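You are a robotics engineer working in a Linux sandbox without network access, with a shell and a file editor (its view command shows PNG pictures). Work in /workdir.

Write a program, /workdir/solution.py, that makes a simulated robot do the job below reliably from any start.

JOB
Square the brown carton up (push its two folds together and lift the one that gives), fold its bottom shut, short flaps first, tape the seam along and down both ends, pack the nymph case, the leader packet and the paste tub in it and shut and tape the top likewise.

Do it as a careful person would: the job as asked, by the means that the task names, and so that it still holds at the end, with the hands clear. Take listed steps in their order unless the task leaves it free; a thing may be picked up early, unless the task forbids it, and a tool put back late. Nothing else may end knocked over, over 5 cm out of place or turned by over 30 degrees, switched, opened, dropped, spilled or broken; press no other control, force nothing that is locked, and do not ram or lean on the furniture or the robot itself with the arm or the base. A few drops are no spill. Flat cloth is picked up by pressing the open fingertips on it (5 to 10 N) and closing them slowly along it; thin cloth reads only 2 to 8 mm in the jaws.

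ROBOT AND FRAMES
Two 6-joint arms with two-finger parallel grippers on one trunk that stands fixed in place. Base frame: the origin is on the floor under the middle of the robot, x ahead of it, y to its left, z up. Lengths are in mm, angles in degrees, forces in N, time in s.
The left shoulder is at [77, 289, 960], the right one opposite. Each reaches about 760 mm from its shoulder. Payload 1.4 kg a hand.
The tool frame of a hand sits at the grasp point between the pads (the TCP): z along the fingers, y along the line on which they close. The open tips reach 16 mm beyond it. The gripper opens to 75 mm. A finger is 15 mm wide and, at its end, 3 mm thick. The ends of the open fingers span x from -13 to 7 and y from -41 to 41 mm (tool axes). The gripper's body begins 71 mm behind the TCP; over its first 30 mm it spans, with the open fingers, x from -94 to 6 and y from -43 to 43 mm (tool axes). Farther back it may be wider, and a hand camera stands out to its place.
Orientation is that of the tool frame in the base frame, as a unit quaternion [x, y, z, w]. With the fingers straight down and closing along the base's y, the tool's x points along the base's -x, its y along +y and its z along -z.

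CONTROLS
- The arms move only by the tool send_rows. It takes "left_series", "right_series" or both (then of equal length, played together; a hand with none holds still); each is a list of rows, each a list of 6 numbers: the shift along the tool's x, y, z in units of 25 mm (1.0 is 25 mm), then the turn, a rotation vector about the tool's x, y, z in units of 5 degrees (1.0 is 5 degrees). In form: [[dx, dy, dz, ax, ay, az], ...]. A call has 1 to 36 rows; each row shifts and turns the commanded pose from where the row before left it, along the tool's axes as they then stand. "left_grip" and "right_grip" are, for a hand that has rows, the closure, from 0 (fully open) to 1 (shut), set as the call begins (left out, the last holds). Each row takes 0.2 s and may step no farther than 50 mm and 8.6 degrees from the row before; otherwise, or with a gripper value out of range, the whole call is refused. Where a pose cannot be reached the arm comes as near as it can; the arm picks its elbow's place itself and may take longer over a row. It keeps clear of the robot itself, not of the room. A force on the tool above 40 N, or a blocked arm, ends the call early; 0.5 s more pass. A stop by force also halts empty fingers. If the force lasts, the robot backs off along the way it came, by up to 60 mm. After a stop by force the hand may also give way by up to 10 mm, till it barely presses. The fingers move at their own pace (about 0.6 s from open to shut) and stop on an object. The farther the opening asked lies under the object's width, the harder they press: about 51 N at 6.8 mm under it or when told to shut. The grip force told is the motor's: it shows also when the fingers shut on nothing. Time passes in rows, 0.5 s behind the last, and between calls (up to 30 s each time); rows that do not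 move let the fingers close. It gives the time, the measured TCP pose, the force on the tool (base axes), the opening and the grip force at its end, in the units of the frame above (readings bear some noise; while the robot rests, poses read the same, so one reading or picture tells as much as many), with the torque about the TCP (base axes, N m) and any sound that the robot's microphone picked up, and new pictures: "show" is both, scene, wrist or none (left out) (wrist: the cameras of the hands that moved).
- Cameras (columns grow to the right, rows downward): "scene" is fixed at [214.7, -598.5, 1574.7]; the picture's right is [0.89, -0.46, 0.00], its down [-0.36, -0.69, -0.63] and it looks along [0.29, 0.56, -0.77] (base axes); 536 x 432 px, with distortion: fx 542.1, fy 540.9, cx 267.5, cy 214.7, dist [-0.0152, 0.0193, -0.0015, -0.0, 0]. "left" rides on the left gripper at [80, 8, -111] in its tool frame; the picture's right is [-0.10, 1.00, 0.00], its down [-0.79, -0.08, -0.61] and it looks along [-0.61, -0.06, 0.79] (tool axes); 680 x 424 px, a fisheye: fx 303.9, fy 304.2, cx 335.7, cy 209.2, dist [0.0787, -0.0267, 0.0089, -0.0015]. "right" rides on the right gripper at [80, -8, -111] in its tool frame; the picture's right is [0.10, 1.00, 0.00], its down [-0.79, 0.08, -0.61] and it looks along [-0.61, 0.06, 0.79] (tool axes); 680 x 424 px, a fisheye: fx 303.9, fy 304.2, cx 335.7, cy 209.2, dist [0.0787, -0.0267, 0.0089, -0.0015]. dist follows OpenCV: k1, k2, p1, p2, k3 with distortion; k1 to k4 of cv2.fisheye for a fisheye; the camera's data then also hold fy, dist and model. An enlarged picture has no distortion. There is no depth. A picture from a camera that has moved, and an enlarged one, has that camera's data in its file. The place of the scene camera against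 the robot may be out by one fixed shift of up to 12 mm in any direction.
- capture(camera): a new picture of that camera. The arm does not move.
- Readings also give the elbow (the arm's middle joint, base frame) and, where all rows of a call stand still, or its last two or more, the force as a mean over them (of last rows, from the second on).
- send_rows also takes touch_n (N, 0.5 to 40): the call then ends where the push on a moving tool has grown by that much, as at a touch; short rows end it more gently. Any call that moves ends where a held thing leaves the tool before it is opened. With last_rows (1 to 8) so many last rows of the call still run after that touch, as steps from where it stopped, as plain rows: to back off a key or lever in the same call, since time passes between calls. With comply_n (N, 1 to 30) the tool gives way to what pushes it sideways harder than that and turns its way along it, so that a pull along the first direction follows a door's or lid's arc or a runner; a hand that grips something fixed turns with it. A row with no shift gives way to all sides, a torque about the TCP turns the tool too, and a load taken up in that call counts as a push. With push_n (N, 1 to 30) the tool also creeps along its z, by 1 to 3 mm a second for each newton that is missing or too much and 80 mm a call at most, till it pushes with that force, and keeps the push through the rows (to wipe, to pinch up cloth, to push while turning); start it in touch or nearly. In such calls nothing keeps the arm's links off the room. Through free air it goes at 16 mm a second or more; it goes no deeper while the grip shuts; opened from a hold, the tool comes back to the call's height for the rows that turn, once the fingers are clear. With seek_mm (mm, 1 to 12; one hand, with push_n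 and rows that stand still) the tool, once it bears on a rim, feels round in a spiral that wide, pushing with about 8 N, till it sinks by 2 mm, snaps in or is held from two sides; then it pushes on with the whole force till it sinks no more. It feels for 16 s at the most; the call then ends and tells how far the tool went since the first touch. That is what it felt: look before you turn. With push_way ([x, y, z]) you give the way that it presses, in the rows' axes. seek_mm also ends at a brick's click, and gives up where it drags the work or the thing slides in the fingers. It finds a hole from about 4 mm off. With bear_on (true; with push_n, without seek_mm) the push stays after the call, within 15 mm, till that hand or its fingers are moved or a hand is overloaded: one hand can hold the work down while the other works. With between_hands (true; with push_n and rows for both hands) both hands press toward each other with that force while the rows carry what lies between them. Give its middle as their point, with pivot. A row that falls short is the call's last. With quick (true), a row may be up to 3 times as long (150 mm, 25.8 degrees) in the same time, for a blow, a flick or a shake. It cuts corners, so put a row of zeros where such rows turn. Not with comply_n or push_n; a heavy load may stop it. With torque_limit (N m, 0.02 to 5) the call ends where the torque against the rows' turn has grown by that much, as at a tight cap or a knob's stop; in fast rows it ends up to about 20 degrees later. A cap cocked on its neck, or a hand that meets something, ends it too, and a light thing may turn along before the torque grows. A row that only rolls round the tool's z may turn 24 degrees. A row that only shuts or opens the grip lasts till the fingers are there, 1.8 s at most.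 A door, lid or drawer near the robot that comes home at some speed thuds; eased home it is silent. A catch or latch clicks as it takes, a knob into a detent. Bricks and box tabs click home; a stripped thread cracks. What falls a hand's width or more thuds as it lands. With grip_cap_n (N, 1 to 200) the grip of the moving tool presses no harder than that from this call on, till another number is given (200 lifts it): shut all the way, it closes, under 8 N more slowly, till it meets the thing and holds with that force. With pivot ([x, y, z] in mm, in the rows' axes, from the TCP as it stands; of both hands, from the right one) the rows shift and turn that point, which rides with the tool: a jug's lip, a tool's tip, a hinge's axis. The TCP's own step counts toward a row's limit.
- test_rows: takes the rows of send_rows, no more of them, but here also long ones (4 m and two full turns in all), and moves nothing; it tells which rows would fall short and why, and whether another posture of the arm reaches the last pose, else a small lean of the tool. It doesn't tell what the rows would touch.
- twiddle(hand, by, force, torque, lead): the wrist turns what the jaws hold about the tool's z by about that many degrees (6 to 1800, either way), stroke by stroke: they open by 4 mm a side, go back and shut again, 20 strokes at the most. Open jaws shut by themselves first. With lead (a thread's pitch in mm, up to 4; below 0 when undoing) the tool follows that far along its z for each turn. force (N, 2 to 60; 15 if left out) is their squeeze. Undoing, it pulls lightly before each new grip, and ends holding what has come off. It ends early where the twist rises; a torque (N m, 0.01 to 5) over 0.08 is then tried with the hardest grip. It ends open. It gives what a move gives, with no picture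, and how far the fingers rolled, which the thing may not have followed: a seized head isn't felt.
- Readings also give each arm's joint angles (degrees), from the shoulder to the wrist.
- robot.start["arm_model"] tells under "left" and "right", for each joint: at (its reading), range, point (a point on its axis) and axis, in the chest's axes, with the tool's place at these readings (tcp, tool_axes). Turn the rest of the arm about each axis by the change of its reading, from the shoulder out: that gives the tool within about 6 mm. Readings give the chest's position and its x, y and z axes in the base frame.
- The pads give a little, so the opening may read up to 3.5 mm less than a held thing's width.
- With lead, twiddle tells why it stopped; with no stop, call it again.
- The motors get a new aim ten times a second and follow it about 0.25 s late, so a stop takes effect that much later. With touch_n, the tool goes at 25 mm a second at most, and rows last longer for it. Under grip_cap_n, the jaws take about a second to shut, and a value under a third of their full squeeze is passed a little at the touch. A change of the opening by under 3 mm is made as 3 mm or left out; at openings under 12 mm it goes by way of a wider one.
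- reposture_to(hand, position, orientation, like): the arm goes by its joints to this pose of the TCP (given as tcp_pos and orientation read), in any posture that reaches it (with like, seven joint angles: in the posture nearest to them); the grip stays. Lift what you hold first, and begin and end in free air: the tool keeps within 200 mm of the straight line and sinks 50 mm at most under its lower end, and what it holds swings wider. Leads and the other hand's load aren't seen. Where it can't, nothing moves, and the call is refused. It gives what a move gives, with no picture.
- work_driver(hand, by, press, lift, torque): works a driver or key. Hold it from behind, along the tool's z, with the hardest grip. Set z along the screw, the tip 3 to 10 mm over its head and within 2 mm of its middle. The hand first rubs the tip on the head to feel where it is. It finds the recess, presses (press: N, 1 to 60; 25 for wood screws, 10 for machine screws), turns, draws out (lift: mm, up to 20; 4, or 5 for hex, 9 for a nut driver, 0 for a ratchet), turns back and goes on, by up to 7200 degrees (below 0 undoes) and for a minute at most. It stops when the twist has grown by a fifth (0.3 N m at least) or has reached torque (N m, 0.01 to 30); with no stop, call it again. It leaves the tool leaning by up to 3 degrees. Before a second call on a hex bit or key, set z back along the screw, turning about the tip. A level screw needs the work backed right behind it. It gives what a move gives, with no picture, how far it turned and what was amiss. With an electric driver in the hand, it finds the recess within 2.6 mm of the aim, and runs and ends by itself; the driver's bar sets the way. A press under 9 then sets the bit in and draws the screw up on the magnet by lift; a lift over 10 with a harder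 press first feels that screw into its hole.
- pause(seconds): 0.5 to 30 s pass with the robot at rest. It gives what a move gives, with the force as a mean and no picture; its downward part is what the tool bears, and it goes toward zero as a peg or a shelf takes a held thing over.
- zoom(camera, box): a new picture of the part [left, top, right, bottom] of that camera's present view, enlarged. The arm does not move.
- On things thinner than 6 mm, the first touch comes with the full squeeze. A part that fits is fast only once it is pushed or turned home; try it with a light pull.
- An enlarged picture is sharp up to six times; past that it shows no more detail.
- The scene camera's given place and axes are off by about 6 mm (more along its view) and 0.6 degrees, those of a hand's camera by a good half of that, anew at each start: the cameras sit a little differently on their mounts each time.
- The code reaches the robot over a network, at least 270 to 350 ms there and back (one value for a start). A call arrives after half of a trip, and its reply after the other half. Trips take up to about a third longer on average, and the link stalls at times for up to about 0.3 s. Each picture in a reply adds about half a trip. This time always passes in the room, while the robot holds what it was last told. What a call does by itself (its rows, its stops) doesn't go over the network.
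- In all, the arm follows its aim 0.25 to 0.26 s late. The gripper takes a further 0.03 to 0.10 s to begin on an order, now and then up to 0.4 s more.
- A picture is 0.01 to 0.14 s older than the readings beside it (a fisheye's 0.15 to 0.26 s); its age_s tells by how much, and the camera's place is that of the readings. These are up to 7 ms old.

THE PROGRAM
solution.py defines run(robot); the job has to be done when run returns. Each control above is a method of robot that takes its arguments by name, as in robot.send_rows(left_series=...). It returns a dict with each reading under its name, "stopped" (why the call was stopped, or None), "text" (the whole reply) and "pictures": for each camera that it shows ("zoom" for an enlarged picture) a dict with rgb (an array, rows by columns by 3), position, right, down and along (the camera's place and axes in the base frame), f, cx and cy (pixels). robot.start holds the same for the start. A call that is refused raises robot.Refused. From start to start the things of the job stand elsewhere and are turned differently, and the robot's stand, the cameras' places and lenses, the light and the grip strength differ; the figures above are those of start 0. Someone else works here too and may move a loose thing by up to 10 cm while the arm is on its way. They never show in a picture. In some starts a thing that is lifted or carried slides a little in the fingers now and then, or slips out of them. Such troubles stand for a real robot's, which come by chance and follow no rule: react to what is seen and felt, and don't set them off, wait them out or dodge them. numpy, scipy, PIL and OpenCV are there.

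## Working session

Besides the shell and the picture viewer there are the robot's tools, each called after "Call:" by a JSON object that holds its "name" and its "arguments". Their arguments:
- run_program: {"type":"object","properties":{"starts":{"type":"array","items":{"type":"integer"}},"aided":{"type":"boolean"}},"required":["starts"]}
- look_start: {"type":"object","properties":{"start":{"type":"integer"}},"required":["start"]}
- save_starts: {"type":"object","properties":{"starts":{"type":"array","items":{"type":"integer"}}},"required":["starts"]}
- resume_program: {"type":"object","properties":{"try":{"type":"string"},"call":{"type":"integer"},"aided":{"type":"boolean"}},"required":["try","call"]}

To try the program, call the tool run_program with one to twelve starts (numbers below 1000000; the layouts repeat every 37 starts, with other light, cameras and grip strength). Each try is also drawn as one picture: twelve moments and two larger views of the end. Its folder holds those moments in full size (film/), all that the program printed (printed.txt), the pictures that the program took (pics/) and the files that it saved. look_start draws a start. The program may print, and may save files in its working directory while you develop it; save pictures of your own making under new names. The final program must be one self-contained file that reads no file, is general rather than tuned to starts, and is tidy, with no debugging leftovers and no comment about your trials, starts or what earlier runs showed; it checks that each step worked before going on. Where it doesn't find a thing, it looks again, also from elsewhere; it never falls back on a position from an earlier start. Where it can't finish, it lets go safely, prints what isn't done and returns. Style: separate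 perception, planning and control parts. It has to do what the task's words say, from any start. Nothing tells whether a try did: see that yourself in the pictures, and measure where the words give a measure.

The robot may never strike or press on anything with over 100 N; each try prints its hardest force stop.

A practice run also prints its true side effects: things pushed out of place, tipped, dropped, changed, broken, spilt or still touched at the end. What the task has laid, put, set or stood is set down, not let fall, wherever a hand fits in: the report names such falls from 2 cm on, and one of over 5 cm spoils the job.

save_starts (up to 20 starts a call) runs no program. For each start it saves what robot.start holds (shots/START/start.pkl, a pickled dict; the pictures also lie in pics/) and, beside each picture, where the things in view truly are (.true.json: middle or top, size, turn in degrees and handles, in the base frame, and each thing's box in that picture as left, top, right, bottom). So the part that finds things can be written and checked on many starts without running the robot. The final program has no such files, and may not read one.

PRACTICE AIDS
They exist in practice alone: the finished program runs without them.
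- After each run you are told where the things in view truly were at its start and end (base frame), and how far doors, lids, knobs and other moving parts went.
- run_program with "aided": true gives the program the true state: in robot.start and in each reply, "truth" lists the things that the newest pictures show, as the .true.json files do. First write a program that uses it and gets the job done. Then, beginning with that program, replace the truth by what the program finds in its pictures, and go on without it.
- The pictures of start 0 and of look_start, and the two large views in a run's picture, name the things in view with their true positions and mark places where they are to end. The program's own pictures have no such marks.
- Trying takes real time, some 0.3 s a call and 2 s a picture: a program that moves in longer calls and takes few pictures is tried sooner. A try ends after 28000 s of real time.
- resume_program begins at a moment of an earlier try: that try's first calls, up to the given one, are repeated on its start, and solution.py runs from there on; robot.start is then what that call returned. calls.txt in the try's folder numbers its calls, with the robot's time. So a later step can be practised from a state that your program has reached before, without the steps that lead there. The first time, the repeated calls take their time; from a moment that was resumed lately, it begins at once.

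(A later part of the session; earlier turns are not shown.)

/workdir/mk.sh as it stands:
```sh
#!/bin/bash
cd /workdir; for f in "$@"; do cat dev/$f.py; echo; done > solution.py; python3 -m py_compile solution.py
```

```bash
cd /workdir; ls; wc -l dev/*.py; cat b.sh
```

```text
__pycache__
a.py
an1.py
an2.py
an3.py
b.sh
clear.py
dev
dry.py
ed.py
env.py
hs.py
k1.py
k10.py
k11.py
k12.py
k13.py
k14.py
k15.py
k16.py
k17.py
k18.py
k19.py
k2.py
k20.py
k3.py
k4.py
k5.py
k6.py
k7.py
k8.py
k9.py
kin_test.py
kin_test2.py
layouts.py
lg.sh
mk.sh
montage.py
old
ortho.py
pics
pr.sh
res.py
runs
shots
sl.sh
solution.py
start0
tab.py
tab2.py
tol.py
tol2.py
view
   69 dev/base.py
   15 dev/exp.py
  166 dev/geo.py
  644 dev/job.py
   83 dev/log.py
   20 dev/main.py
   55 dev/mot.py
  325 dev/plan.py
    2 dev/resume.py
  152 dev/rig.py
   29 dev/sq.py
   18 dev/stub.py
   23 dev/things.py
   15 dev/x.py
 1616 total
#!/bin/bash
cd /workdir; python3 res.py "$@" && ./mk.sh geo things log ${EYES:-stub} plan rig job $EXP resume main
```

```bash
cd /workdir; cat dev/geo.py dev/things.py
```

```text
import math

import cv2
import numpy as np
from scipy.optimize import least_squares
from scipy.spatial.transform import Rotation

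# ---------------------------------------------------------------- geometry
# Poses are 4 x 4 matrices; lengths are in mm and angles in degrees.

X, Y, Z = np.eye(3)
HANDS = ('left', 'right')
SIDE = {'left': 1.0, 'right': -1.0}


def vec(*a):
    return np.array(a, float)


def unit(v):
    return np.asarray(v, float) / np.linalg.norm(v)


def sin(deg):
    return math.sin(math.radians(deg))


def cos(deg):
    return math.cos(math.radians(deg))


def wrap(deg, period=360.0):
    return (deg + period / 2) % period - period / 2


def heading(v):
    return math.degrees(math.atan2(v[1], v[0]))


def from_rotvec(v):
    return Rotation.from_rotvec(np.radians(v)).as_matrix()


def rotvec(R):
    return np.degrees(Rotation.from_matrix(R[:3, :3]).as_rotvec())


def rot(axis, deg):
    return from_rotvec(unit(axis) * deg)


def frame(z, x):
    """The orientation with this z axis whose x axis lies nearest to the given one."""
    z = unit(z)
    x = unit(x - z * (x @ z))
    return np.column_stack([x, np.cross(z, x), z])


def pose(p=(0, 0, 0), R=np.eye(3)):
    T = np.eye(4)
    T[:3, :3], T[:3, 3] = R, p
    return T


def pos(T):
    return T[:3, 3].copy()


def inv(T):
    return pose(-T[:3, :3].T @ T[:3, 3], T[:3, :3].T)


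def apply(T, points):
    return np.asarray(points, float) @ T[:3, :3].T + T[:3, 3]


def shifted(T, v):
    return pose(pos(T) + v, T[:3, :3])


def placed(x, y, z, yaw):
    return pose((x, y, z), rot(Z, yaw))


def blend(A, B, t):
    turn = rotvec(A[:3, :3].T @ B[:3, :3])
    return pose(pos(A) + t * (pos(B) - pos(A)), A[:3, :3] @ from_rotvec(t * turn))


def gap(A, B):
    """Distance and angle between two poses."""
    return np.linalg.norm(pos(A) - pos(B)), np.linalg.norm(rotvec(A[:3, :3].T @ B[:3, :3]))


DOWN = frame(-Z, -X)
TIP = 16.0


def tip_at(p, R):
    """The tool pose that puts the fingertips at p."""
    return pose(p - TIP * R[:, 2], R)


def tip_of(T):
    return apply(T, (0, 0, TIP))


# ---------------------------------------------------------------- arm model

LIMITS = np.array([[-148, 173], [-88, 118], [2, 175], [-88, 88], [2, 178], [-118, 118]], float)
STIFFNESS = vec(300, 250, 250, 13, 13, 7)        # N m per radian
UPPER_ARM, FOREARM = 264.0, math.hypot(245, 60)
WRIST = vec(-44.0, 0, -166.3)                    # in the tool frame


def shoulder(hand):
    return vec(60, 300 * SIDE[hand], 960)


def joints(hand, T):
    """Joint angles for a tool pose, and the margin to the limits (below 0: out of reach)."""
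    s = SIDE[hand]
    w = apply(T, WRIST) - shoulder(hand)
    azimuth = heading(w)
    R = rot(Z, -azimuth) @ T[:3, :3]
    yaw = math.degrees(math.asin(np.clip(R[1, 2], -1, 1)))
    pitch = wrap(math.degrees(math.atan2(-R[2, 2], R[0, 2])) - 90) + 90
    r = math.hypot(w[0], w[1]) - 20 - 74 * cos(pitch)
    h = w[2] + 74 * sin(pitch)
    d, a, b = math.hypot(r, h), UPPER_ARM, FOREARM
    elbow = math.acos(np.clip((a * a + b * b - d * d) / (2 * a * b), -1, 1))
    lift = math.atan2(h, r) + math.acos(np.clip((a * a + d * d - b * b) / (2 * a * d), -1, 1))
    q2 = 90 - math.degrees(lift)
    q3 = 180 - math.degrees(elbow - math.atan2(60, 245))
    roll = heading((rot(Y, pitch) @ rot(Z, yaw) @ frame(X, -Z)).T @ R[:, 0])
    q = vec(-s * azimuth, q2, q3, pitch - q2 - q3 + 90, 90 + s * yaw, -s * roll)
    return q, min(np.min(q - LIMITS[:, 0]), np.min(LIMITS[:, 1] - q), a + b - d)


def forward(hand, q):
    """Tool pose for these joint angles, and the joints' centres from shoulder to wrist."""
    s = SIDE[hand]
    R = rot(Z, -s * q[0])
    points = [shoulder(hand) + R @ vec(20, 0, 0)]
    for angle, link in ((q[1], (0, 0, 264)), (q[2] - 90, (245, 0, 60)), (q[3], (74, 0, 0))):
        R = R @ rot(Y, angle)
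        points.append(points[-1] + R @ vec(*link))
    R = R @ rot(Z, s * (q[4] - 90)) @ rot(X, -s * q[5]) @ frame(X, -Z)
    return pose(points[-1] - R @ WRIST, R), points


def loaded(hand, T, pushes):
    """The command with which the soft arm stands at T while it exerts these (force, point) pairs."""
    q, _ = joints(hand, T)
    here = forward(hand, q)[0]
    torque = np.zeros(6)
    for i in range(6):
        moved = forward(hand, q + 0.01 * np.eye(6)[i])[0]
        for force, at in pushes:
            point = apply(inv(T), at)
            torque[i] += (apply(moved, point) - apply(here, point)) @ force / 1000 / math.radians(0.01)
    return forward(hand, q + np.degrees(torque / STIFFNESS))[0] @ inv(here) @ T


def pressing(hand, T, force, at=None):
    return loaded(hand, T, [(force, tip_of(T) if at is None else at)])
# ---------------------------------------------------------------- the things of the job

TABLE = 730.0

# The carton's frame lies in the middle of its walls: x along the seam, z to the end being worked on.
HALF_LONG, HALF_SHORT, BOARD, FLAP = 100.0, 70.0, 3.5, 70.0
SHORT_HINGE, LONG_HINGE = 42.0, 46.0
SHUT_FACE = LONG_HINGE + BOARD
ON_FLAPS, ON_BOTTOM = TABLE + LONG_HINGE + FLAP, TABLE + 48
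# The flat carton's frame lies under its middle: the bottom flaps point along -x, the folds lie on y.
FOLD = HALF_LONG + HALF_SHORT
FLAT_SIZE = (2 * (LONG_HINGE + FLAP), 2 * FOLD, 11.0)

# The gun's frame lies in its roller: x from the handle to the roller, z along the roller's axis.
ROLLER, ROLLER_HALF = 12.0, 25.0
GUN_LEVEL = TABLE + 29
GUN_MIDDLE = vec(-141.5, 50.5, 0)
TAPE_ROLL = vec(-107.5, 60, 0)
GUN_WEIGHT = 5.0

CASE, PACKET, TUB = 'nymph case', 'leader packet', 'paste tub'
SIZE = {CASE: (96.0, 56.0, 26.0), PACKET: (80.0, 52.0, 28.0), TUB: (45.0, 45.0, 32.0)}
```

```bash
cd /workdir; cat dev/plan.py
```

```text
# ---------------------------------------------------------------- planning: poses of the hands

def up(T, height):
    return shifted(T, Z * height)


def backed(T, distance):
    return T @ pose((0, 0, -distance))


def leaning(toward_x, toward_y, camera=180.0):
    """Fingers that point down and lean toward x and y; the camera rides at this heading."""
    return from_rotvec(vec(toward_y, -toward_x, 0)) @ rot(Z, camera - 180) @ DOWN


def margin(hand, *poses):
    return min(joints(hand, T)[1] for T in poses)


def reachable(hand, T, wanted=6.0):
    """The pose leant about its fingertips, away from the shoulder, as far as the arm needs."""
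    axis = np.cross(tip_of(T) - shoulder(hand), Z)
    best = T
    for lean in range(3, 40, 3):
        if margin(hand, best) >= wanted:
            break
        leant = tip_at(tip_of(T), rot(axis, lean) @ T[:3, :3])
        best = max(best, leant, key=lambda P: margin(hand, P))
    return best


def by_joints(hand, A, B):
    """A path on which the joints turn evenly and the tool does not dip below both ends."""
    a, b = joints(hand, A)[0], joints(hand, B)[0]
    path = [forward(hand, a + t * (b - a))[0] for t in np.linspace(0, 1, 9)[1:-1]]
    low = min(A[2, 3], B[2, 3])
    return [up(T, max(0.0, low - T[2, 3])) for T in path] + [B]


def dragging(hand, path, force=5.0):
    """Commands that press the fingertips down along a path and overcome the friction of what they drag."""
    ways = [np.zeros(3)] + [unit(tip_of(B) - tip_of(A) + 1e-6) for A, B in zip(path, path[1:])]
    return [pressing(hand, T, force * (0.55 * way - Z)) for T, way in zip(path, ways)]


def watching(hand, target, bearing, slant, distance):
    """The pose that shows the target above the fingers, seen along this bearing and slant."""
    sight = rot(Z, bearing) @ vec(sin(slant), 0, -cos(slant))
    R = rot(Z, bearing) @ leaning(slant - 22, 0)
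    return reachable(hand, pose(target - distance * sight - R @ vec(80, 8 * SIDE[hand], -111), R), 4)


def viewpoints(hands, target):
    """A first and a second choice of poses from which to look at a target."""
    if len(hands) > 1:
        return [{h: watching(h, target, -SIDE[h] * 62, *how) for h in hands} for how in ((47, 385), (56, 420))]
    hand, = hands
    away = (target - shoulder(hand))[:2]
    slant, distance = (np.interp(np.linalg.norm(away), (250, 700), ends) for ends in ((25, 55), (320, 390)))
    return [{hand: watching(hand, target, heading(away) - SIDE[hand] * turn, slant, distance + more)}
            for turn, more in ((10, 0), (35, 50))]


def surveying(hand, x, y, bearing):
    return pose((x, SIDE[hand] * y, TABLE + 305), rot(Z, -SIDE[hand] * bearing) @ leaning(10, 0))


OVERVIEW = ((330, 490, 70), (245, 430, 0), (280, 170, 25))
SECOND_OVERVIEW = ((300, 400, 0), (400, 300, 80), (250, 120, -20))


def parked(hand):
    return surveying(hand, 280, 380, 0)


def work_spot(edge, back):
    """Where the carton is shut: well on the table, clear of what stands behind, in reach of both arms.

    The seam runs to the right of the right forearm, so that the tape gun passes it.
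    """
    x = max(edge + 73, min(405, back - 210), 348)
    y = np.interp(x, (348, 448), (55, 22))
    return vec(x, y, heading(vec(x, y, 0) - shoulder('right')) - 11)


# the flat carton

def slide_pose(hand, F, at):
    """Fingertips on the flat carton, at this point of it."""
    tip = apply(F, np.r_[at, 11])
    return reachable(hand, tip_at(tip, rot(Z, heading(tip - shoulder(hand))) @ leaning(30, 0)), 15)


def short_of(back, F, share):
    """The flat carton's pose, drawn back by this share of what it would run into the thing behind."""
    return shifted(F, -X * share * max(0.0, footprint(F, FLAT_SIZE)[:, 0].max() + 12 - back))


def fold_pose(hand, F, y, z):
    """Shut fingertips beside a fold of the flat carton."""
    return F @ tip_at(vec(0, y, z), leaning(0, -35 * SIDE[hand]))


def wall_pose(F, hinge, angle, radius=130.0):
    """The right fingertips behind the wall that rises about this hinge."""
    return fold_pose('right', F, hinge[0] - radius * cos(angle), hinge[1] + radius * sin(angle))


def lying_tube(F):
    """The carton's frame once it is squared up where it lay flat."""
    return F @ pose((0, 35, HALF_SHORT + 2), np.column_stack([Y, -Z, -X]))


def upper_flap_grasp(bend):
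    """The right hand's pinch on the lying tube's upper flap, which is bent up by so much."""
    hinge = pose((0, -68, LONG_HINGE))
    grasp = pose((-12, -68, 84), frame(vec(1, 0, -1), vec(-1, 0, -1)))
    return hinge @ pose(R=rot(X, bend)) @ inv(hinge) @ grasp


FLAP_ENTRY = pose((-22, -70, 115), upper_flap_grasp(42)[:3, :3])


# the flaps

def splay_pose(hand, C, y, z):
    """Fingertips inside a long flap."""
    R = rot(Y, -10 if hand == 'left' else -20) @ rot(X, -25 * SIDE[hand]) @ DOWN
    return reachable(hand, C @ tip_at(vec(-40, SIDE[hand] * y, z), R))


def short_pose(hand, C, angle, force=0.0, lift=0.0):
    """Fingertips on the outside of a short flap that is folded by this angle."""
    deep = np.clip((angle - 80) / 50, 0, 1)
    lean = np.interp(angle, (0, 25, 120), (40, 28, 26))
    R = leaning(5 * deep - 10, 3 * deep - 25, 90) if hand == 'left' else leaning(lean, 0)
    out = SIDE[hand] * X
    along, normal = Z * cos(angle) - out * sin(angle), out * cos(angle) + Z * sin(angle)
    tip = out * HALF_LONG + Z * (SHORT_HINGE + lift) + 43 * along + 8.5 * normal
    T = reachable(hand, C @ tip_at(tip, R), 8)
    return pressing(hand, T, -force * C[:3, :3] @ normal)


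def ramp(C, side, slope, y, z, x, roll):
    """The right fingers' sloping backs laid across the carton, with their tips on this side."""
    back = unit(vec(0, -side, math.tan(math.radians(slope))))
    R = rot(back, roll) @ frame(back, Z) @ frame(vec(-cos(39), 0, -sin(39)), -Z).T
    return C @ pose(vec(x, side * y, z) - R @ vec(-10, 0, TIP), R)


def starting_pose(carton, end, angle, force=0.0, lift=0.0, inward=0.0):
    """The left fingers' backs on the free edge of the short flap at this end."""
    E = carton.pose @ placed(end * HALF_LONG, 0, 0, -90 * end - 0.8 * carton.shear) @ pose((0, -HALF_LONG, 0))
    y = HALF_LONG - FLAP * sin(angle) + BOARD * cos(angle)
    z = SHORT_HINGE + FLAP * cos(angle) + BOARD * sin(angle)
    slope = float(np.interp(angle, (-20, 0, 25, 70), (42, 28, 28, 8)))
    T = ramp(E, 1, slope, y + 24 - inward, z + lift - 24 * math.tan(math.radians(slope)), 0, 15 * end)
    slant = float(np.interp(angle, (25, 55), (15, 0)))
    return pressing('left', T, -force * E[:3, :3] @ vec(0, sin(slant), cos(slant)), apply(E, (0, y, z)))


def long_pose(C, side, angle, force=0.0, lift=0.0, inward=0.0):
    """The right fingers' backs on the free edge of a long flap; the one on side -1 goes first."""
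    y = HALF_SHORT - FLAP * sin(angle) + BOARD * cos(angle)
    z = LONG_HINGE + FLAP * cos(angle) + BOARD * sin(angle)
    x, level, least = (0, (50, 88), 60) if side < 0 else (30, (20, 50), 38)
    slope = float(np.interp(angle, level, (28, 2 + 2 * side)))
    reach = max(least, y + 24)
    T = ramp(C, side, slope, reach - inward, z + lift - (reach - y) * math.tan(math.radians(slope)), x, 35 * side)
    slant = float(np.interp(angle, (25, 55), (18, 0)))
    push = -force * C[:3, :3] @ vec(0, side * sin(slant), cos(slant))
    return pressing('right', T, push, apply(C, (x, side * y, z)))


def hold_pose(C, z, reach, force=0.0):
    """The right fingers across the far half of the seam, on both long flaps."""
    T = ramp(C, 1, 7, reach, z, 50, 20)
    return pressing('right', T, -force * Z, apply(C, (50, 0, SHUT_FACE)))


def steady_pose(C, lift=0.0, force=0.0):
    """The right fingertips on the shut carton beside the seam, with the camera on the seam."""
    T = ramp(C, 1, 16, -42, SHUT_FACE + lift, -20, 10)
    return pressing('right', T, -force * Z)


# turning the carton over

def clamp_pose(hand, C, end, angle, force=0.0, clear=0.0):
    """Fingertips on a long wall while the carton is tipped over its far edge, which ends at end."""
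    edge = blend(C @ pose((103, 0, TABLE - ON_FLAPS)), end, min(1, angle / 60))
    lift = np.interp(angle, (0, 30, 50, 65, 72, 90), (0, 0, 15, 15, 0, -6))
    tip = Z * lift + rot(Y, angle) @ vec(-186, SIDE[hand] * (74.5 + clear), 136)
    pitch = 0.8 * (np.clip(angle, 30, 70) - 50) - (5 if hand == 'left' else 25)
    T = reachable(hand, edge @ tip_at(tip, rot(Y, pitch) @ rot(X, -38 * SIDE[hand]) @ DOWN))
    return pressing(hand, T, -SIDE[hand] * force * edge[:3, 1])


def righting(lying, C, t):
    """The carton's pose on its way from lying on an end wall to standing at C."""
    tilt, yaw = 90 * (1 - t), heading(lying[:3, 1]) - 90
    p = pos(lying) + t * (pos(C) - pos(lying))
    p[2] = TABLE + 103.5 * sin(tilt) + 50 * cos(tilt) + 22
    return pose(p, rot(Z, yaw + t * (heading(C[:3, 0]) - yaw)) @ rot(Y, -tilt))


def swung(lying, deg):
    """The lying carton turned about the edge of its left flap."""
    edge = pose(apply(lying, (0, 72, 94)))
    return edge @ pose(R=rot(Z, deg)) @ inv(edge) @ lying


def side_flap_grasp(lying, C):
    """The left hand's pinch on the side flap of the lying carton, as steep as the arm's reach allows."""
    def grasp(lean):
        return pose((20 + max(0, 18 - lean), 72, 94), rot(Y, lean) @ DOWN)

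    def ease(lean):
        ends = lying @ backed(grasp(lean), 48), righting(lying, C, 1) @ backed(grasp(lean), 35)
        return min(margin('left', *ends), 8) + 0.1 * lean

    return grasp(max(range(-12, 31, 3), key=ease))


# the tape gun

CARRY_GRASP = pose((-200, 33.5, -3), leaning(10, 0))
TAPING_GRASP = pose((-195, 33.5, -3), leaning(5, 0) @ rot(Z, 180))


def gun_ready(edge):
    """How the gun must lie for the left hand to take it with the camera toward the roller."""
    return placed(max(445, edge + 125), 420, GUN_LEVEL, -62) @ pose(-GUN_MIDDLE)


def gun_pose(C, roller, pitch):
    """The gun with its roller at this point of the carton and its handle raised by pitch ahead of it."""
    back, side = vec(-cos(pitch), 0, -sin(pitch)), vec(-sin(pitch), 0, cos(pitch))
    return C @ pose(roller, np.column_stack([back, side, np.cross(back, side)]))


def taping_pose(C, roller, pitch, push=(0, 0)):
    """The left hand's command for that, bearing the gun and pushing along the carton's x and z."""
    U = gun_pose(C, roller, pitch)
    loads = [(GUN_WEIGHT * Z, apply(U, (-130, 48, 0))), (C[:3, :3] @ vec(push[0], 0, push[1]), pos(U))]
    return loaded('left', U @ TAPING_GRASP, loads)


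# the contents

# name: (grasp point off the middle, y of the fingers in the carton, side of the camera, z of the foot)
STOWAGE = {CASE: (27, 35, 1, -44), PACKET: (6, -34, -1, -17), TUB: (0, 43, 1, -17)}
GRIP_DEPTH = 16.0
GRASP_REACH = 470.0


def item_grasps(name, offset):
    """Upright grasps across an item, in its frame."""
    tip = vec(-offset, 0, SIZE[name][2] / 2 - GRIP_DEPTH)
    return [pose(R=rot(Z, a)) @ tip_at(tip, DOWN) for a in range(0, 360, 15 if name == TUB else 180)]


def item_grasp(name, A, offset):
    """The grasp that suits the right arm best, or None if the item is out of its reach."""
    def ease(T):
        return min(margin('right', T, up(T, 60)), 25) - 0.02 * abs(joints('right', T)[0][5])

    best = max((A @ T for T in item_grasps(name, offset)), key=ease)
    return best if margin('right', best, up(best, 60)) > 3 else None


def drag_pose(name, A, lift=0.0):
    """The right fingertips on top of an item."""
    tip = pos(A) + Z * (SIZE[name][2] / 2 + lift)
    return reachable('right', tip_at(tip, rot(Z, heading(tip - shoulder('right'))) @ leaning(35, 0)), 12)


def drag_way(name, A, room):
    """The shift that brings a far item within the arm's grasp along the roomiest way."""
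    outline, inward = footprint(A, SIZE[name]), heading(shoulder('right') - pos(A))
    options = []
    for turn in range(-75, 76, 15):
        least = 15.0
        for length in range(40, 300, 20):
            v = rot(Z, inward + turn) @ X * length
            least = min(least, room(outline + v[:2]))
            radius = np.linalg.norm((pos(A) + v - shoulder('right'))[:2])
            far = radius > GRASP_REACH
            options.append((10 * least - 0.2 * length - 0.3 * abs(turn) - far * (100 + radius / 2), tuple(v)))
            if not far:
                break
    return vec(*max(options)[1])


def free_place(name, A, grasp, room):
    """The best place to set a held item down, filling up from the far right, and the room round it."""
    best = -np.inf, A, 0.0
    for radius in range(250, 460, 20):
        for azimuth in range(-39, 24, 3):
            p = shoulder('right') + rot(Z, azimuth) @ X * radius
            for turn in (0, -45, 45):
                B = placed(p[0], p[1], A[2, 3], azimuth + turn + heading(A[:3, 0]) - heading((A @ grasp)[:3, 0]) + 180)
                free = min(room(footprint(B, SIZE[name])), 30)
                score = free - 0.08 * azimuth - 0.02 * abs(turn) - 0.01 * abs(radius - 360)
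                if score > best[0] and margin('right', B @ grasp, up(B @ grasp, 80)) > 10:
                    best = score, B, free
    return best[1:]


def stowing_pose(name, C, z):
    """The right hand over an item's place in the carton, with its fingertips at height z."""
    _, y, camera, _ = STOWAGE[name]
    y *= np.interp(z, (60, 150), (1, 0.6))
    return reachable('right', C @ tip_at(vec(0, y, z), leaning(0, 0, 90 * camera)), 3)


def footprint(T, size):
    """Points that cover a thing's outline on the table."""
    grid = [np.linspace(-s / 2, s / 2, int(s / 20) + 2) for s in size[:2]]
    return apply(T, [(x, y, 0) for x in grid[0] for y in grid[1]])[:, :2]


def distance(a, b):
    return float(np.sqrt(((a[:, None] - b[None]) ** 2).sum(2).min()))
```

```bash
cd /workdir; cat dev/rig.py
```

```text
# ---------------------------------------------------------------- control: moving the arms

class Stuck(Exception):
    """A step could not be done."""


class Rig:
    """Moves the arms along paths of absolute poses, trimmed for the sag of the soft joints."""

    def __init__(self, robot):
        self.robot = robot
        self.last = robot.start
        self.sent = {h: self.pose(h) for h in HANDS}
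        self.trim = {h: np.eye(4) for h in HANDS}
        self.heard = ''

    def pose(self, hand):
        R = Rotation.from_quat(self.last[hand + '_orientation']).as_matrix()
        return pose(self.last[hand + '_tcp_pos'], R)

    def width(self, hand):
        return self.last[hand + '_gripper_width']

    def tip(self, hand, T):
        """Where the fingertips are in the frame T."""
        return apply(inv(T), tip_of(self.pose(hand)))

    def trimmed(self, hand, T):
        return pose(pos(T) + pos(self.trim[hand]), self.trim[hand][:3, :3] @ T[:3, :3])

    def aim(self, hand):
        """The pose last asked of the hand."""
        T, trim = self.sent[hand], self.trim[hand]
        return pose(pos(T) - pos(trim), trim[:3, :3].T @ T[:3, :3])

    def note(self, reply):
        self.last = reply
        self.heard += str(reply.get('heard', ''))

    def listen(self):
        """The sounds since the last time."""
        heard, self.heard = self.heard, ''
        return heard

    def view(self, hand):
        reply = self.robot.capture(camera=hand)
        self.seen(hand, reply)  #DEV
        return View(reply['pictures'][hand], self.pose(hand), hand, self.width(hand))

    def wait(self, seconds):
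        self.note(self.robot.pause(seconds=seconds))

    def send(self, paths, grips=None, **options):
        """Plays one row for each commanded pose; returns why it stopped, if it did."""
        args = {h + '_grip': float(g) for h, g in (grips or {}).items()}
        for hand, path in paths.items():
            steps = [inv(A) @ B for A, B in zip([self.sent[hand]] + path, path)]
            args[hand + '_series'] = [np.r_[pos(S) / 25, rotvec(S) / 5].tolist() for S in steps]
        lag = {h: pos(self.pose(h)) - pos(self.sent[h]) for h in paths}
        self.note(self.robot.send_rows(**args, **options))
        stopped = self.last['stopped'] or next((k for k in self.last if 'out of reach' in k), None)
        for hand, path in paths.items():
            if 'is now the measured one' in (stopped or ''):
                self.sent[hand] = self.pose(hand)
            elif stopped:
                path = [self.sent[hand]] + path
                fine = [blend(A, B, t) for A, B in zip(path, path[1:]) for t in np.linspace(0, 1, 11)]
                here = shifted(self.pose(hand), -lag[hand])
                self.sent[hand] = min(fine, key=lambda T: np.hypot(*gap(T, here)))
            else:
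                self.sent[hand] = path[-1]
        trace(self, paths)  #DEV
        return stopped

    def follow(self, paths, grips=None, step=35.0, turn=8.0, **options):
        """Moves the hands together through their lists of poses."""
        paths = {h: [self.trimmed(h, T) for T in path] for h, path in paths.items()}
        rows = {h: [] for h in paths}
        before = {h: self.sent[h] for h in paths}
        for k in range(max(map(len, paths.values()))):
            goal = {h: path[min(k, len(path) - 1)] for h, path in paths.items()}
            gaps = [gap(before[h], goal[h]) for h in paths]
            n = max(1, math.ceil(max(max(d / step, a / turn) for d, a in gaps)))
            for h in paths:
                rows[h] += [blend(before[h], goal[h], (i + 1) / n) for i in range(n)]
            before = goal
        for i in range(0, len(next(iter(rows.values()))), 36):
            stopped = self.send({h: r[i:i + 36] for h, r in rows.items()}, grips, **options)
            if stopped:
                return stopped
        return None

    def move(self, goals, grips=None, **options):
        return self.follow({h: [T] for h, T in goals.items()}, grips, **options)

    def travel(self, goals, grips=None, **options):
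        """Moves through free air by the joints, so that none of them runs into its limit."""
        goals = {h: reachable(h, T, 4) for h, T in goals.items()}
        if not self.follow({h: by_joints(h, self.aim(h), T) for h, T in goals.items()}, grips, **options):
            return
        for hand, T in goals.items():
            if gap(self.aim(hand), T)[0] > 25:
                self.lift(hand, 50)
                self.go(hand, *by_joints(hand, self.aim(hand), T), **options)
                if gap(self.aim(hand), T)[0] > 25:
                    raise Stuck(f'the way of the {hand} hand is blocked')

    def go(self, hand, *path, grip=None, **options):
        return self.follow({hand: list(path)}, None if grip is None else {hand: grip}, **options)

    def nudge(self, hand, v, **options):
        return self.go(hand, shifted(self.aim(hand), v), **options)

    def lift(self, hand, height, **options):
        return self.go(hand, reachable(hand, up(self.aim(hand), height), 4), **options)

    def settle(self, goals, within=2.0, tries=2, **options):
        """Goes to poses in free air and trims the commands till the readings agree."""
        if any(np.hypot(*gap(self.aim(h), T)) > 0.5 for h, T in goals.items()):
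            if self.move(goals, **options):
                return False
        for _ in range(tries):
            off = {h: T for h, T in goals.items() if np.hypot(*gap(self.pose(h), T)) > within}
            if not off:
                break
            for h in off:
                here, sent = self.pose(h), self.sent[h]
                lead = pose(np.clip(pos(sent) - pos(here), -30, 30), sent[:3, :3] @ here[:3, :3].T)
                self.trim[h] = blend(self.trim[h], lead, 0.9)
            self.move(off)
        return True

    def drag(self, paths):
        """Draws a thing along under the fingertips, till the readings say that they have arrived."""
        for hand, path in paths.items():
            self.touch(hand, pos(path[0]) - 8 * Z - pos(self.aim(hand)))
            paths[hand] = [up(T, np.clip(self.aim(hand)[2, 3] - path[0][2, 3], -8, 8)) for T in path]
        self.follow({h: dragging(h, path) for h, path in paths.items()}, step=10)
        for _ in range(2):
            short = {h: (tip_of(path[-1]) - tip_of(self.pose(h))) * (1, 1, 0) for h, path in paths.items()}
            if max(map(np.linalg.norm, short.values())) > 6:
                self.move({h: shifted(self.aim(h), short[h]) for h in paths}, step=8)
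        self.follow({h: [up(path[-1], 8), up(path[-1], 90)] for h, path in paths.items()}, step=20)

    def touch(self, hand, v, newtons=3.0):
        """Moves by v at most, till the hand meets something."""
        return bool(self.nudge(hand, v, step=10, touch_n=newtons))

    def grip(self, hand, closure, newtons=200):
        self.send({hand: [self.sent[hand]]}, {hand: closure}, grip_cap_n=newtons)
        return self.width(hand)
```

```bash
cd /workdir; sed -n 1,330p dev/job.py
```

```text
# ---------------------------------------------------------------- control: the steps of the job

SHUT = {h: 1.0 for h in HANDS}


def closure(width):
    return float(np.clip(1 - width / 75, 0, 1))


class Bench:
    """Knows where things are and looks again when they are needed."""

    def __init__(self, rig):
        self.rig = rig
        self.ground = self.flat = self.gun = self.carton = self.spot = None
        self.items = {}

    def watch(self, poses):
        self.rig.travel(poses, {h: 0.0 for h in poses})
        return [self.rig.view(h) for h in poses]

    def overview(self, stations):
        return [view for station in stations for view in self.watch({h: surveying(h, *station) for h in HANDS})]

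    def survey(self):
        views = []
        for stations in (OVERVIEW, SECOND_OVERVIEW):
            views += self.overview(stations)
            self.flat, self.gun = find_flat(views), find_gun(views)
            self.items = {name: find_item(views, name) for name in SIZE}
            if all(T is not None for T in (self.flat, self.gun, *self.items.values())):
                break
        else:
            raise Stuck('the carton, the gun or an item is not to be seen')
        loose = [footprint(self.flat, FLAT_SIZE), self.gun_footprint()]
        self.ground = Ground(views, loose + [footprint(A, SIZE[n]) for n, A in self.items.items()])
        self.spot = work_spot(self.ground.edge, self.ground.back)

    def gun_footprint(self):
        return footprint(self.gun @ pose(GUN_MIDDLE), (310, 125))

    def see(self, what, find, target, hands=HANDS):
        """Looks at a place, then from elsewhere, then over the whole table, till find gives a result."""
        for poses in viewpoints(hands, target) + [None]:
            found = find(self.watch(poses) if poses else self.overview(OVERVIEW))
            if found is not None:
                return found
        raise Stuck(f'the {what} is not to be seen')

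    def see_flat(self):
        self.flat = self.see('flat carton', find_flat, pos(self.flat))
        return self.flat

    def see_gun(self):
        self.gun = self.see('tape gun', find_gun, apply(self.gun, GUN_MIDDLE), ('left',))
        return self.gun

    def see_item(self, name):
        self.items[name] = self.see(name, lambda views: find_item(views, name), pos(self.items[name]), ('right',))
        return self.items[name]

    def see_carton(self, **expected):
        guess = self.carton._replace(**expected)
        self.carton = self.see('carton', lambda views: fit_carton(views, guess), pos(guess.pose) + 30 * Z)
        return self.carton

    def room(self, points, beside=()):
        """How far these points lie from the table's edge and from all that stands on it but the things named."""
        others = [footprint(A, SIZE[n]) for n, A in self.items.items() if n not in beside]
        if self.flat is not None and 'carton' not in beside:
            others.append(footprint(self.flat, FLAT_SIZE))
        if self.carton is not None:
            others.append(footprint(self.carton.pose, (220, 160)))
        return min([self.ground.room(points)] + [distance(points, other) for other in others])


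class Items:
    """Handles the three items with the right hand."""

    def __init__(self, rig, bench):
        self.rig, self.bench = rig, bench

    def outline(self, name):
        return footprint(self.bench.items[name], SIZE[name])

    def drag_nearer(self, name):
        """Draws an item that is too far to grasp toward the arm, with the fingertips on its top."""
        rig, A = self.rig, self.bench.items[name]
        v = drag_way(name, A, lambda points: self.bench.room(points, [name]))
        log('drag', name, I(pos(A)), I(v), round(self.bench.room(self.outline(name) + v[:2], [name])))  #DEV
        rig.travel({'right': drag_pose(name, A, 60)}, {'right': 1})
        rig.settle({'right': drag_pose(name, A, 15)}, tries=1)
        rig.drag({'right': [drag_pose(name, shifted(A, t * v)) for t in np.linspace(0, 1, 5)]})
        self.bench.items[name] = shifted(A, v)

    def pick(self, name, offset=0.0):
        """Takes an item; returns the hand's pose in the item's frame."""
        rig, bench, width = self.rig, self.bench, SIZE[name][1]
        A = bench.see_item(name)
        for _ in range(8):
            G = item_grasp(name, A, offset)
            if G is None:
                self.drag_nearer(name)
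                A = bench.see_item(name)
                continue
            rig.travel({'right': up(G, 60)}, {'right': 0})
            rig.settle({'right': up(G, 45)}, tries=1)
            seen = find_item([rig.view('right')], name, A)
            if seen is None:
                rig.lift('right', 80)
                A = bench.see_item(name)
                continue
            moved, A = gap(A, seen), seen
            bench.items[name] = A
            if moved[0] > 20 or moved[1] > 15 or item_grasp(name, A, offset) is None:
                continue
            G = A @ min(item_grasps(name, offset), key=lambda T: gap(A @ T, G)[1])
            rig.settle({'right': up(G, 22)}, tries=1)
            if not rig.go('right', G, step=10) and abs(rig.grip('right', 1, 25) - width) < 6:
                rig.go('right', up(G, 45), step=15)
                if abs(rig.width('right') - width) < 6:
                    return inv(A) @ G
            rig.grip('right', 0)
            rig.lift('right', 70)
            A = bench.see_item(name)
        raise Stuck(f'the {name} could not be picked up')

    def holding(self, name):
        return abs(self.rig.width('right') - SIZE[name][1]) < 6

    def place_for(self, name, zone, grasp):
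        """A place outside the zone for an item, and the room round it."""
        def room(points):
            return min(self.bench.room(points, [name]), distance(points, zone))

        return free_place(name, self.bench.items[name], grasp, room)

    def set_aside(self, name, zone):
        rig, items = self.rig, self.bench.items
        grasp = self.pick(name)
        B, _ = self.place_for(name, zone, grasp)
        log('aside', name, show(items[name]), show(B), round(_))  #DEV
        rig.travel({'right': up(B @ grasp, 45)}, step=25)
        if self.holding(name):
            rig.settle({'right': up(B @ grasp, 15)}, tries=1)
            rig.go('right', up(B @ grasp, -3), step=8)
            items[name] = B
        rig.grip('right', 0)
        rig.go('right', up(B @ grasp, 45))
        rig.lift('right', 35)

    def clear(self, zone):
        """Brings all items within reach, but away from where the carton will be handled."""
        bench, items, moved = self.bench, self.bench.items, set()
        for _ in range(16):
            names = sorted(items, key=lambda n: np.linalg.norm(pos(items[n]) - shoulder('right')))
            grasps = {n: item_grasp(n, items[n], STOWAGE[n][0]) for n in names}
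            near, far = [n for n in names if grasps[n] is not None], [n for n in names if grasps[n] is None]
            needed = [zone]
            for k, n in enumerate(far):
                v = drag_way(n, items[n], lambda points: bench.room(points, near + far[:k + 1]))
                needed += [self.outline(n) + t * v[:2] for t in np.linspace(0, 1, 6)]
            needed = np.vstack(needed)
            blocking = [n for n in near if distance(self.outline(n), needed) < 12]
            if blocking:
                name = blocking[0]
                if self.place_for(name, needed, inv(items[name]) @ grasps[name])[1] < 18:
                    name = next((n for n in near if n != name and n not in moved), name)
                self.set_aside(name, needed)
                moved.add(name)
            elif far:
                name = far[0]
                bench.see_item(name)
                self.drag_nearer(name)
            else:
                return
            bench.see_item(name)
        raise Stuck('the items could not be brought within reach and out of the way')

    def stow(self, name):
        """Lays an item on the carton's middle strip, which the short flaps leave free."""
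        rig, bench = self.rig, self.bench
        offset, _, _, foot = STOWAGE[name]
        for _ in range(3):
            C = bench.carton.pose
            rig.travel({'left': parked('left')})
            self.pick(name, offset)
            over = stowing_pose(name, C, 150)
            via = reachable('right', tip_at(vec(C[0, 3] - 20, C[1, 3] - 190, tip_of(over)[2]), rig.aim('right')[:3, :3]))
            rig.travel({'right': via}, step=25)
            rig.travel({'right': over}, step=25)
            rig.settle({'right': over}, tries=1)
            if not self.holding(name):
                continue
            rig.go('right', stowing_pose(name, C, 100), step=15)
            rig.settle({'right': stowing_pose(name, C, 45)}, step=15)
            rig.touch('right', Z * (foot + SIZE[name][2] - GRIP_DEPTH - 50), 4)
            rig.grip('right', closure(SIZE[name][1] + 10))
            rig.go('right', *[stowing_pose(name, C, z) for z in (60, 100, 150)], step=20)
            del bench.items[name]
            bench.see_carton()
            return
        raise Stuck(f'the {name} could not be packed')


class Gun:
    """Handles the tape gun with the left hand."""

    def __init__(self, rig, bench):
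        self.rig, self.bench = rig, bench
        self.home = None
        self.in_hand = False
        self.free_trim = np.eye(4)
        self.bias = np.zeros(4)

    def take(self, grasp):
        rig, bench = self.rig, self.bench
        for _ in range(4):
            U = bench.see_gun()
            rig.travel({'left': up(U @ grasp, 90)}, {'left': 0})
            rig.settle({'left': up(U @ grasp, 60)}, tries=1)
            seen = find_gun([rig.view('left')], U)
            if seen is not None and gap(seen, U)[0] < 30:
                bench.gun = U = seen
                rig.settle({'left': up(U @ grasp, 40)}, tries=1)
                self.free_trim = rig.trim['left']
                if not rig.go('left', U @ grasp, step=15) and 17 < rig.grip('left', 1) < 27:
                    self.in_hand = True
                    return U
                rig.grip('left', 0)
            rig.lift('left', 90)
        raise Stuck('the tape gun could not be picked up')

    def release(self, U, grasp):
        rig = self.rig
        rig.trim['left'] = self.free_trim
        rig.go('left', up(U @ grasp, -2), step=10)
        rig.grip('left', 0.2)
        self.in_hand, self.bench.gun = False, U
        rig.go('left', up(U @ grasp, 50), reachable('left', up(U @ grasp, 110)))

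    def bearing(self, U, grasp):
        return loaded('left', U @ grasp, [(GUN_WEIGHT * Z, apply(U, (-130, 48, 0)))])

    def lay(self, goal):
        """Moves the lying gun to another place on the table."""
        for _ in range(3):
            U = self.take(CARRY_GRASP)
            if self.home is None:
                self.home = U
            middle = pose(GUN_MIDDLE)
            path = [up(blend(U @ middle, goal @ middle, t), 12) @ inv(middle) for t in np.linspace(0, 1, 6)]
            self.rig.go('left', *[self.bearing(P, CARRY_GRASP) for P in path], step=20, turn=5)
            self.release(goal, CARRY_GRASP)
            off = gap(self.bench.see_gun() @ middle, goal @ middle)
            if off[0] < 25 and off[1] < 12:
                return
        raise Stuck('the tape gun could not be laid in place')

    def roller(self, C):
        """Where the readings put the roller on the carton, and the gun's pitch."""
        U = inv(C) @ self.rig.pose('left') @ inv(TAPING_GRASP)
        return np.r_[pos(U), heading((-U[0, 0], -U[2, 0]))]

    def to(self, C, x, z, pitch, push=(0, 0), step=8.0, pressed=None, within=None):
        """Moves the roller in the seam's plane; what it misses across the push is made up next time."""
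        goal, free = vec(x, 0, z, pitch), vec(pressed != 'wall', 1, pressed != 'top', 1)
        for _ in range(1 if within is None else 4):
            aim = goal + self.bias
            if self.rig.go('left', taping_pose(C, aim[:3], aim[3], push), step=step, turn=4):
                raise Stuck('the tape gun was stopped')
            missed = free * (goal - self.roller(C))
            self.bias = np.clip(self.bias + 0.6 * missed, -30, 30)
            if within is not None and np.abs(missed[:3]).max() < within:
                return

    def sighted(self, C):
        """The carton's frame, shifted so that the readings give the roller's place as it is seen."""
        view = self.rig.view('right')
        carton = fit_carton([view], self.bench.carton, steady=True)
        if carton is None:
            return C
        self.bench.carton = carton
        read = self.rig.pose('left') @ inv(TAPING_GRASP)
        seen = find_roller(view, carton, apply(inv(C), pos(read)))
        return C if seen is None else shifted(carton.pose, pos(read) - apply(carton.pose, seen))

    def tape(self):
        """Lays one strip up the near end, along the seam and down the far end, and cuts it."""
        rig, C = self.rig, self.bench.carton.pose
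        wall, top = HALF_LONG + BOARD + ROLLER, SHUT_FACE + ROLLER
        U = self.take(TAPING_GRASP)
        self.bias = np.zeros(4)
        rig.go('left', self.bearing(up(U, 150), TAPING_GRASP), step=15)
        rig.travel({'left': taping_pose(C, (45, 155, 120), 82)}, step=25, turn=6)
        rig.go('left', taping_pose(C, (-95, 105, 115), 88), step=25)
        self.to(C, -132, 78, 84, step=15)
        self.to(C, -128, 64, 80, within=8)
        C = self.sighted(C)
        self.to(C, -130, 40, 80)
        self.to(C, -129, -2, 79, step=12)
        rig.listen()
        self.to(C, -wall, -2, 79, (4, 0), 6, 'wall')
        for z in (20, 42):
            self.to(C, -wall, z, 80, (4, 1.5), 8, 'wall')
        log('near', rig.listen())  #DEV
        self.to(C, -wall, 56, 82, (1.5, 0), 8, 'wall')
        self.to(C, -110, top + 9, 87, within=8)
        self.to(C, -90, top + 6, 92)
        self.to(C, -88, top, 92, (0, -8), 8, 'top')
        for x in (-84, -56, -28):
            C = self.sighted(C)
            self.to(C, x, top, 92, (2.5, -8), 8, 'top')
        log('top', rig.listen())  #DEV
        self.leave_seam()
        for x, pitch in ((5, 80), (38, 63), (68, 49)):
            self.to(C, x, top, pitch, (2.5, -7), 8, 'top')
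        self.steady()
        C = self.sighted(C)
        self.to(C, 96, top, 39, (2.5, -7), 8, 'top')
        log('top2', rig.listen())  #DEV
        C = self.sighted(C)
        self.to(C, 102, top, 38, (2.5, -6), 8, 'top', within=9)
        self.to(C, wall + 12, top - 4, 38)
        self.to(C, wall + 13, 36, 38, within=6)
        self.to(C, wall, 36, 38, (-4, 0), 8, 'wall')
        for z in (15, -8):
            self.to(C, wall, z, 38, (-4, -1), 8, 'wall')
        log('far', rig.listen())  #DEV
        for pitch in (45, 55, 63):
```

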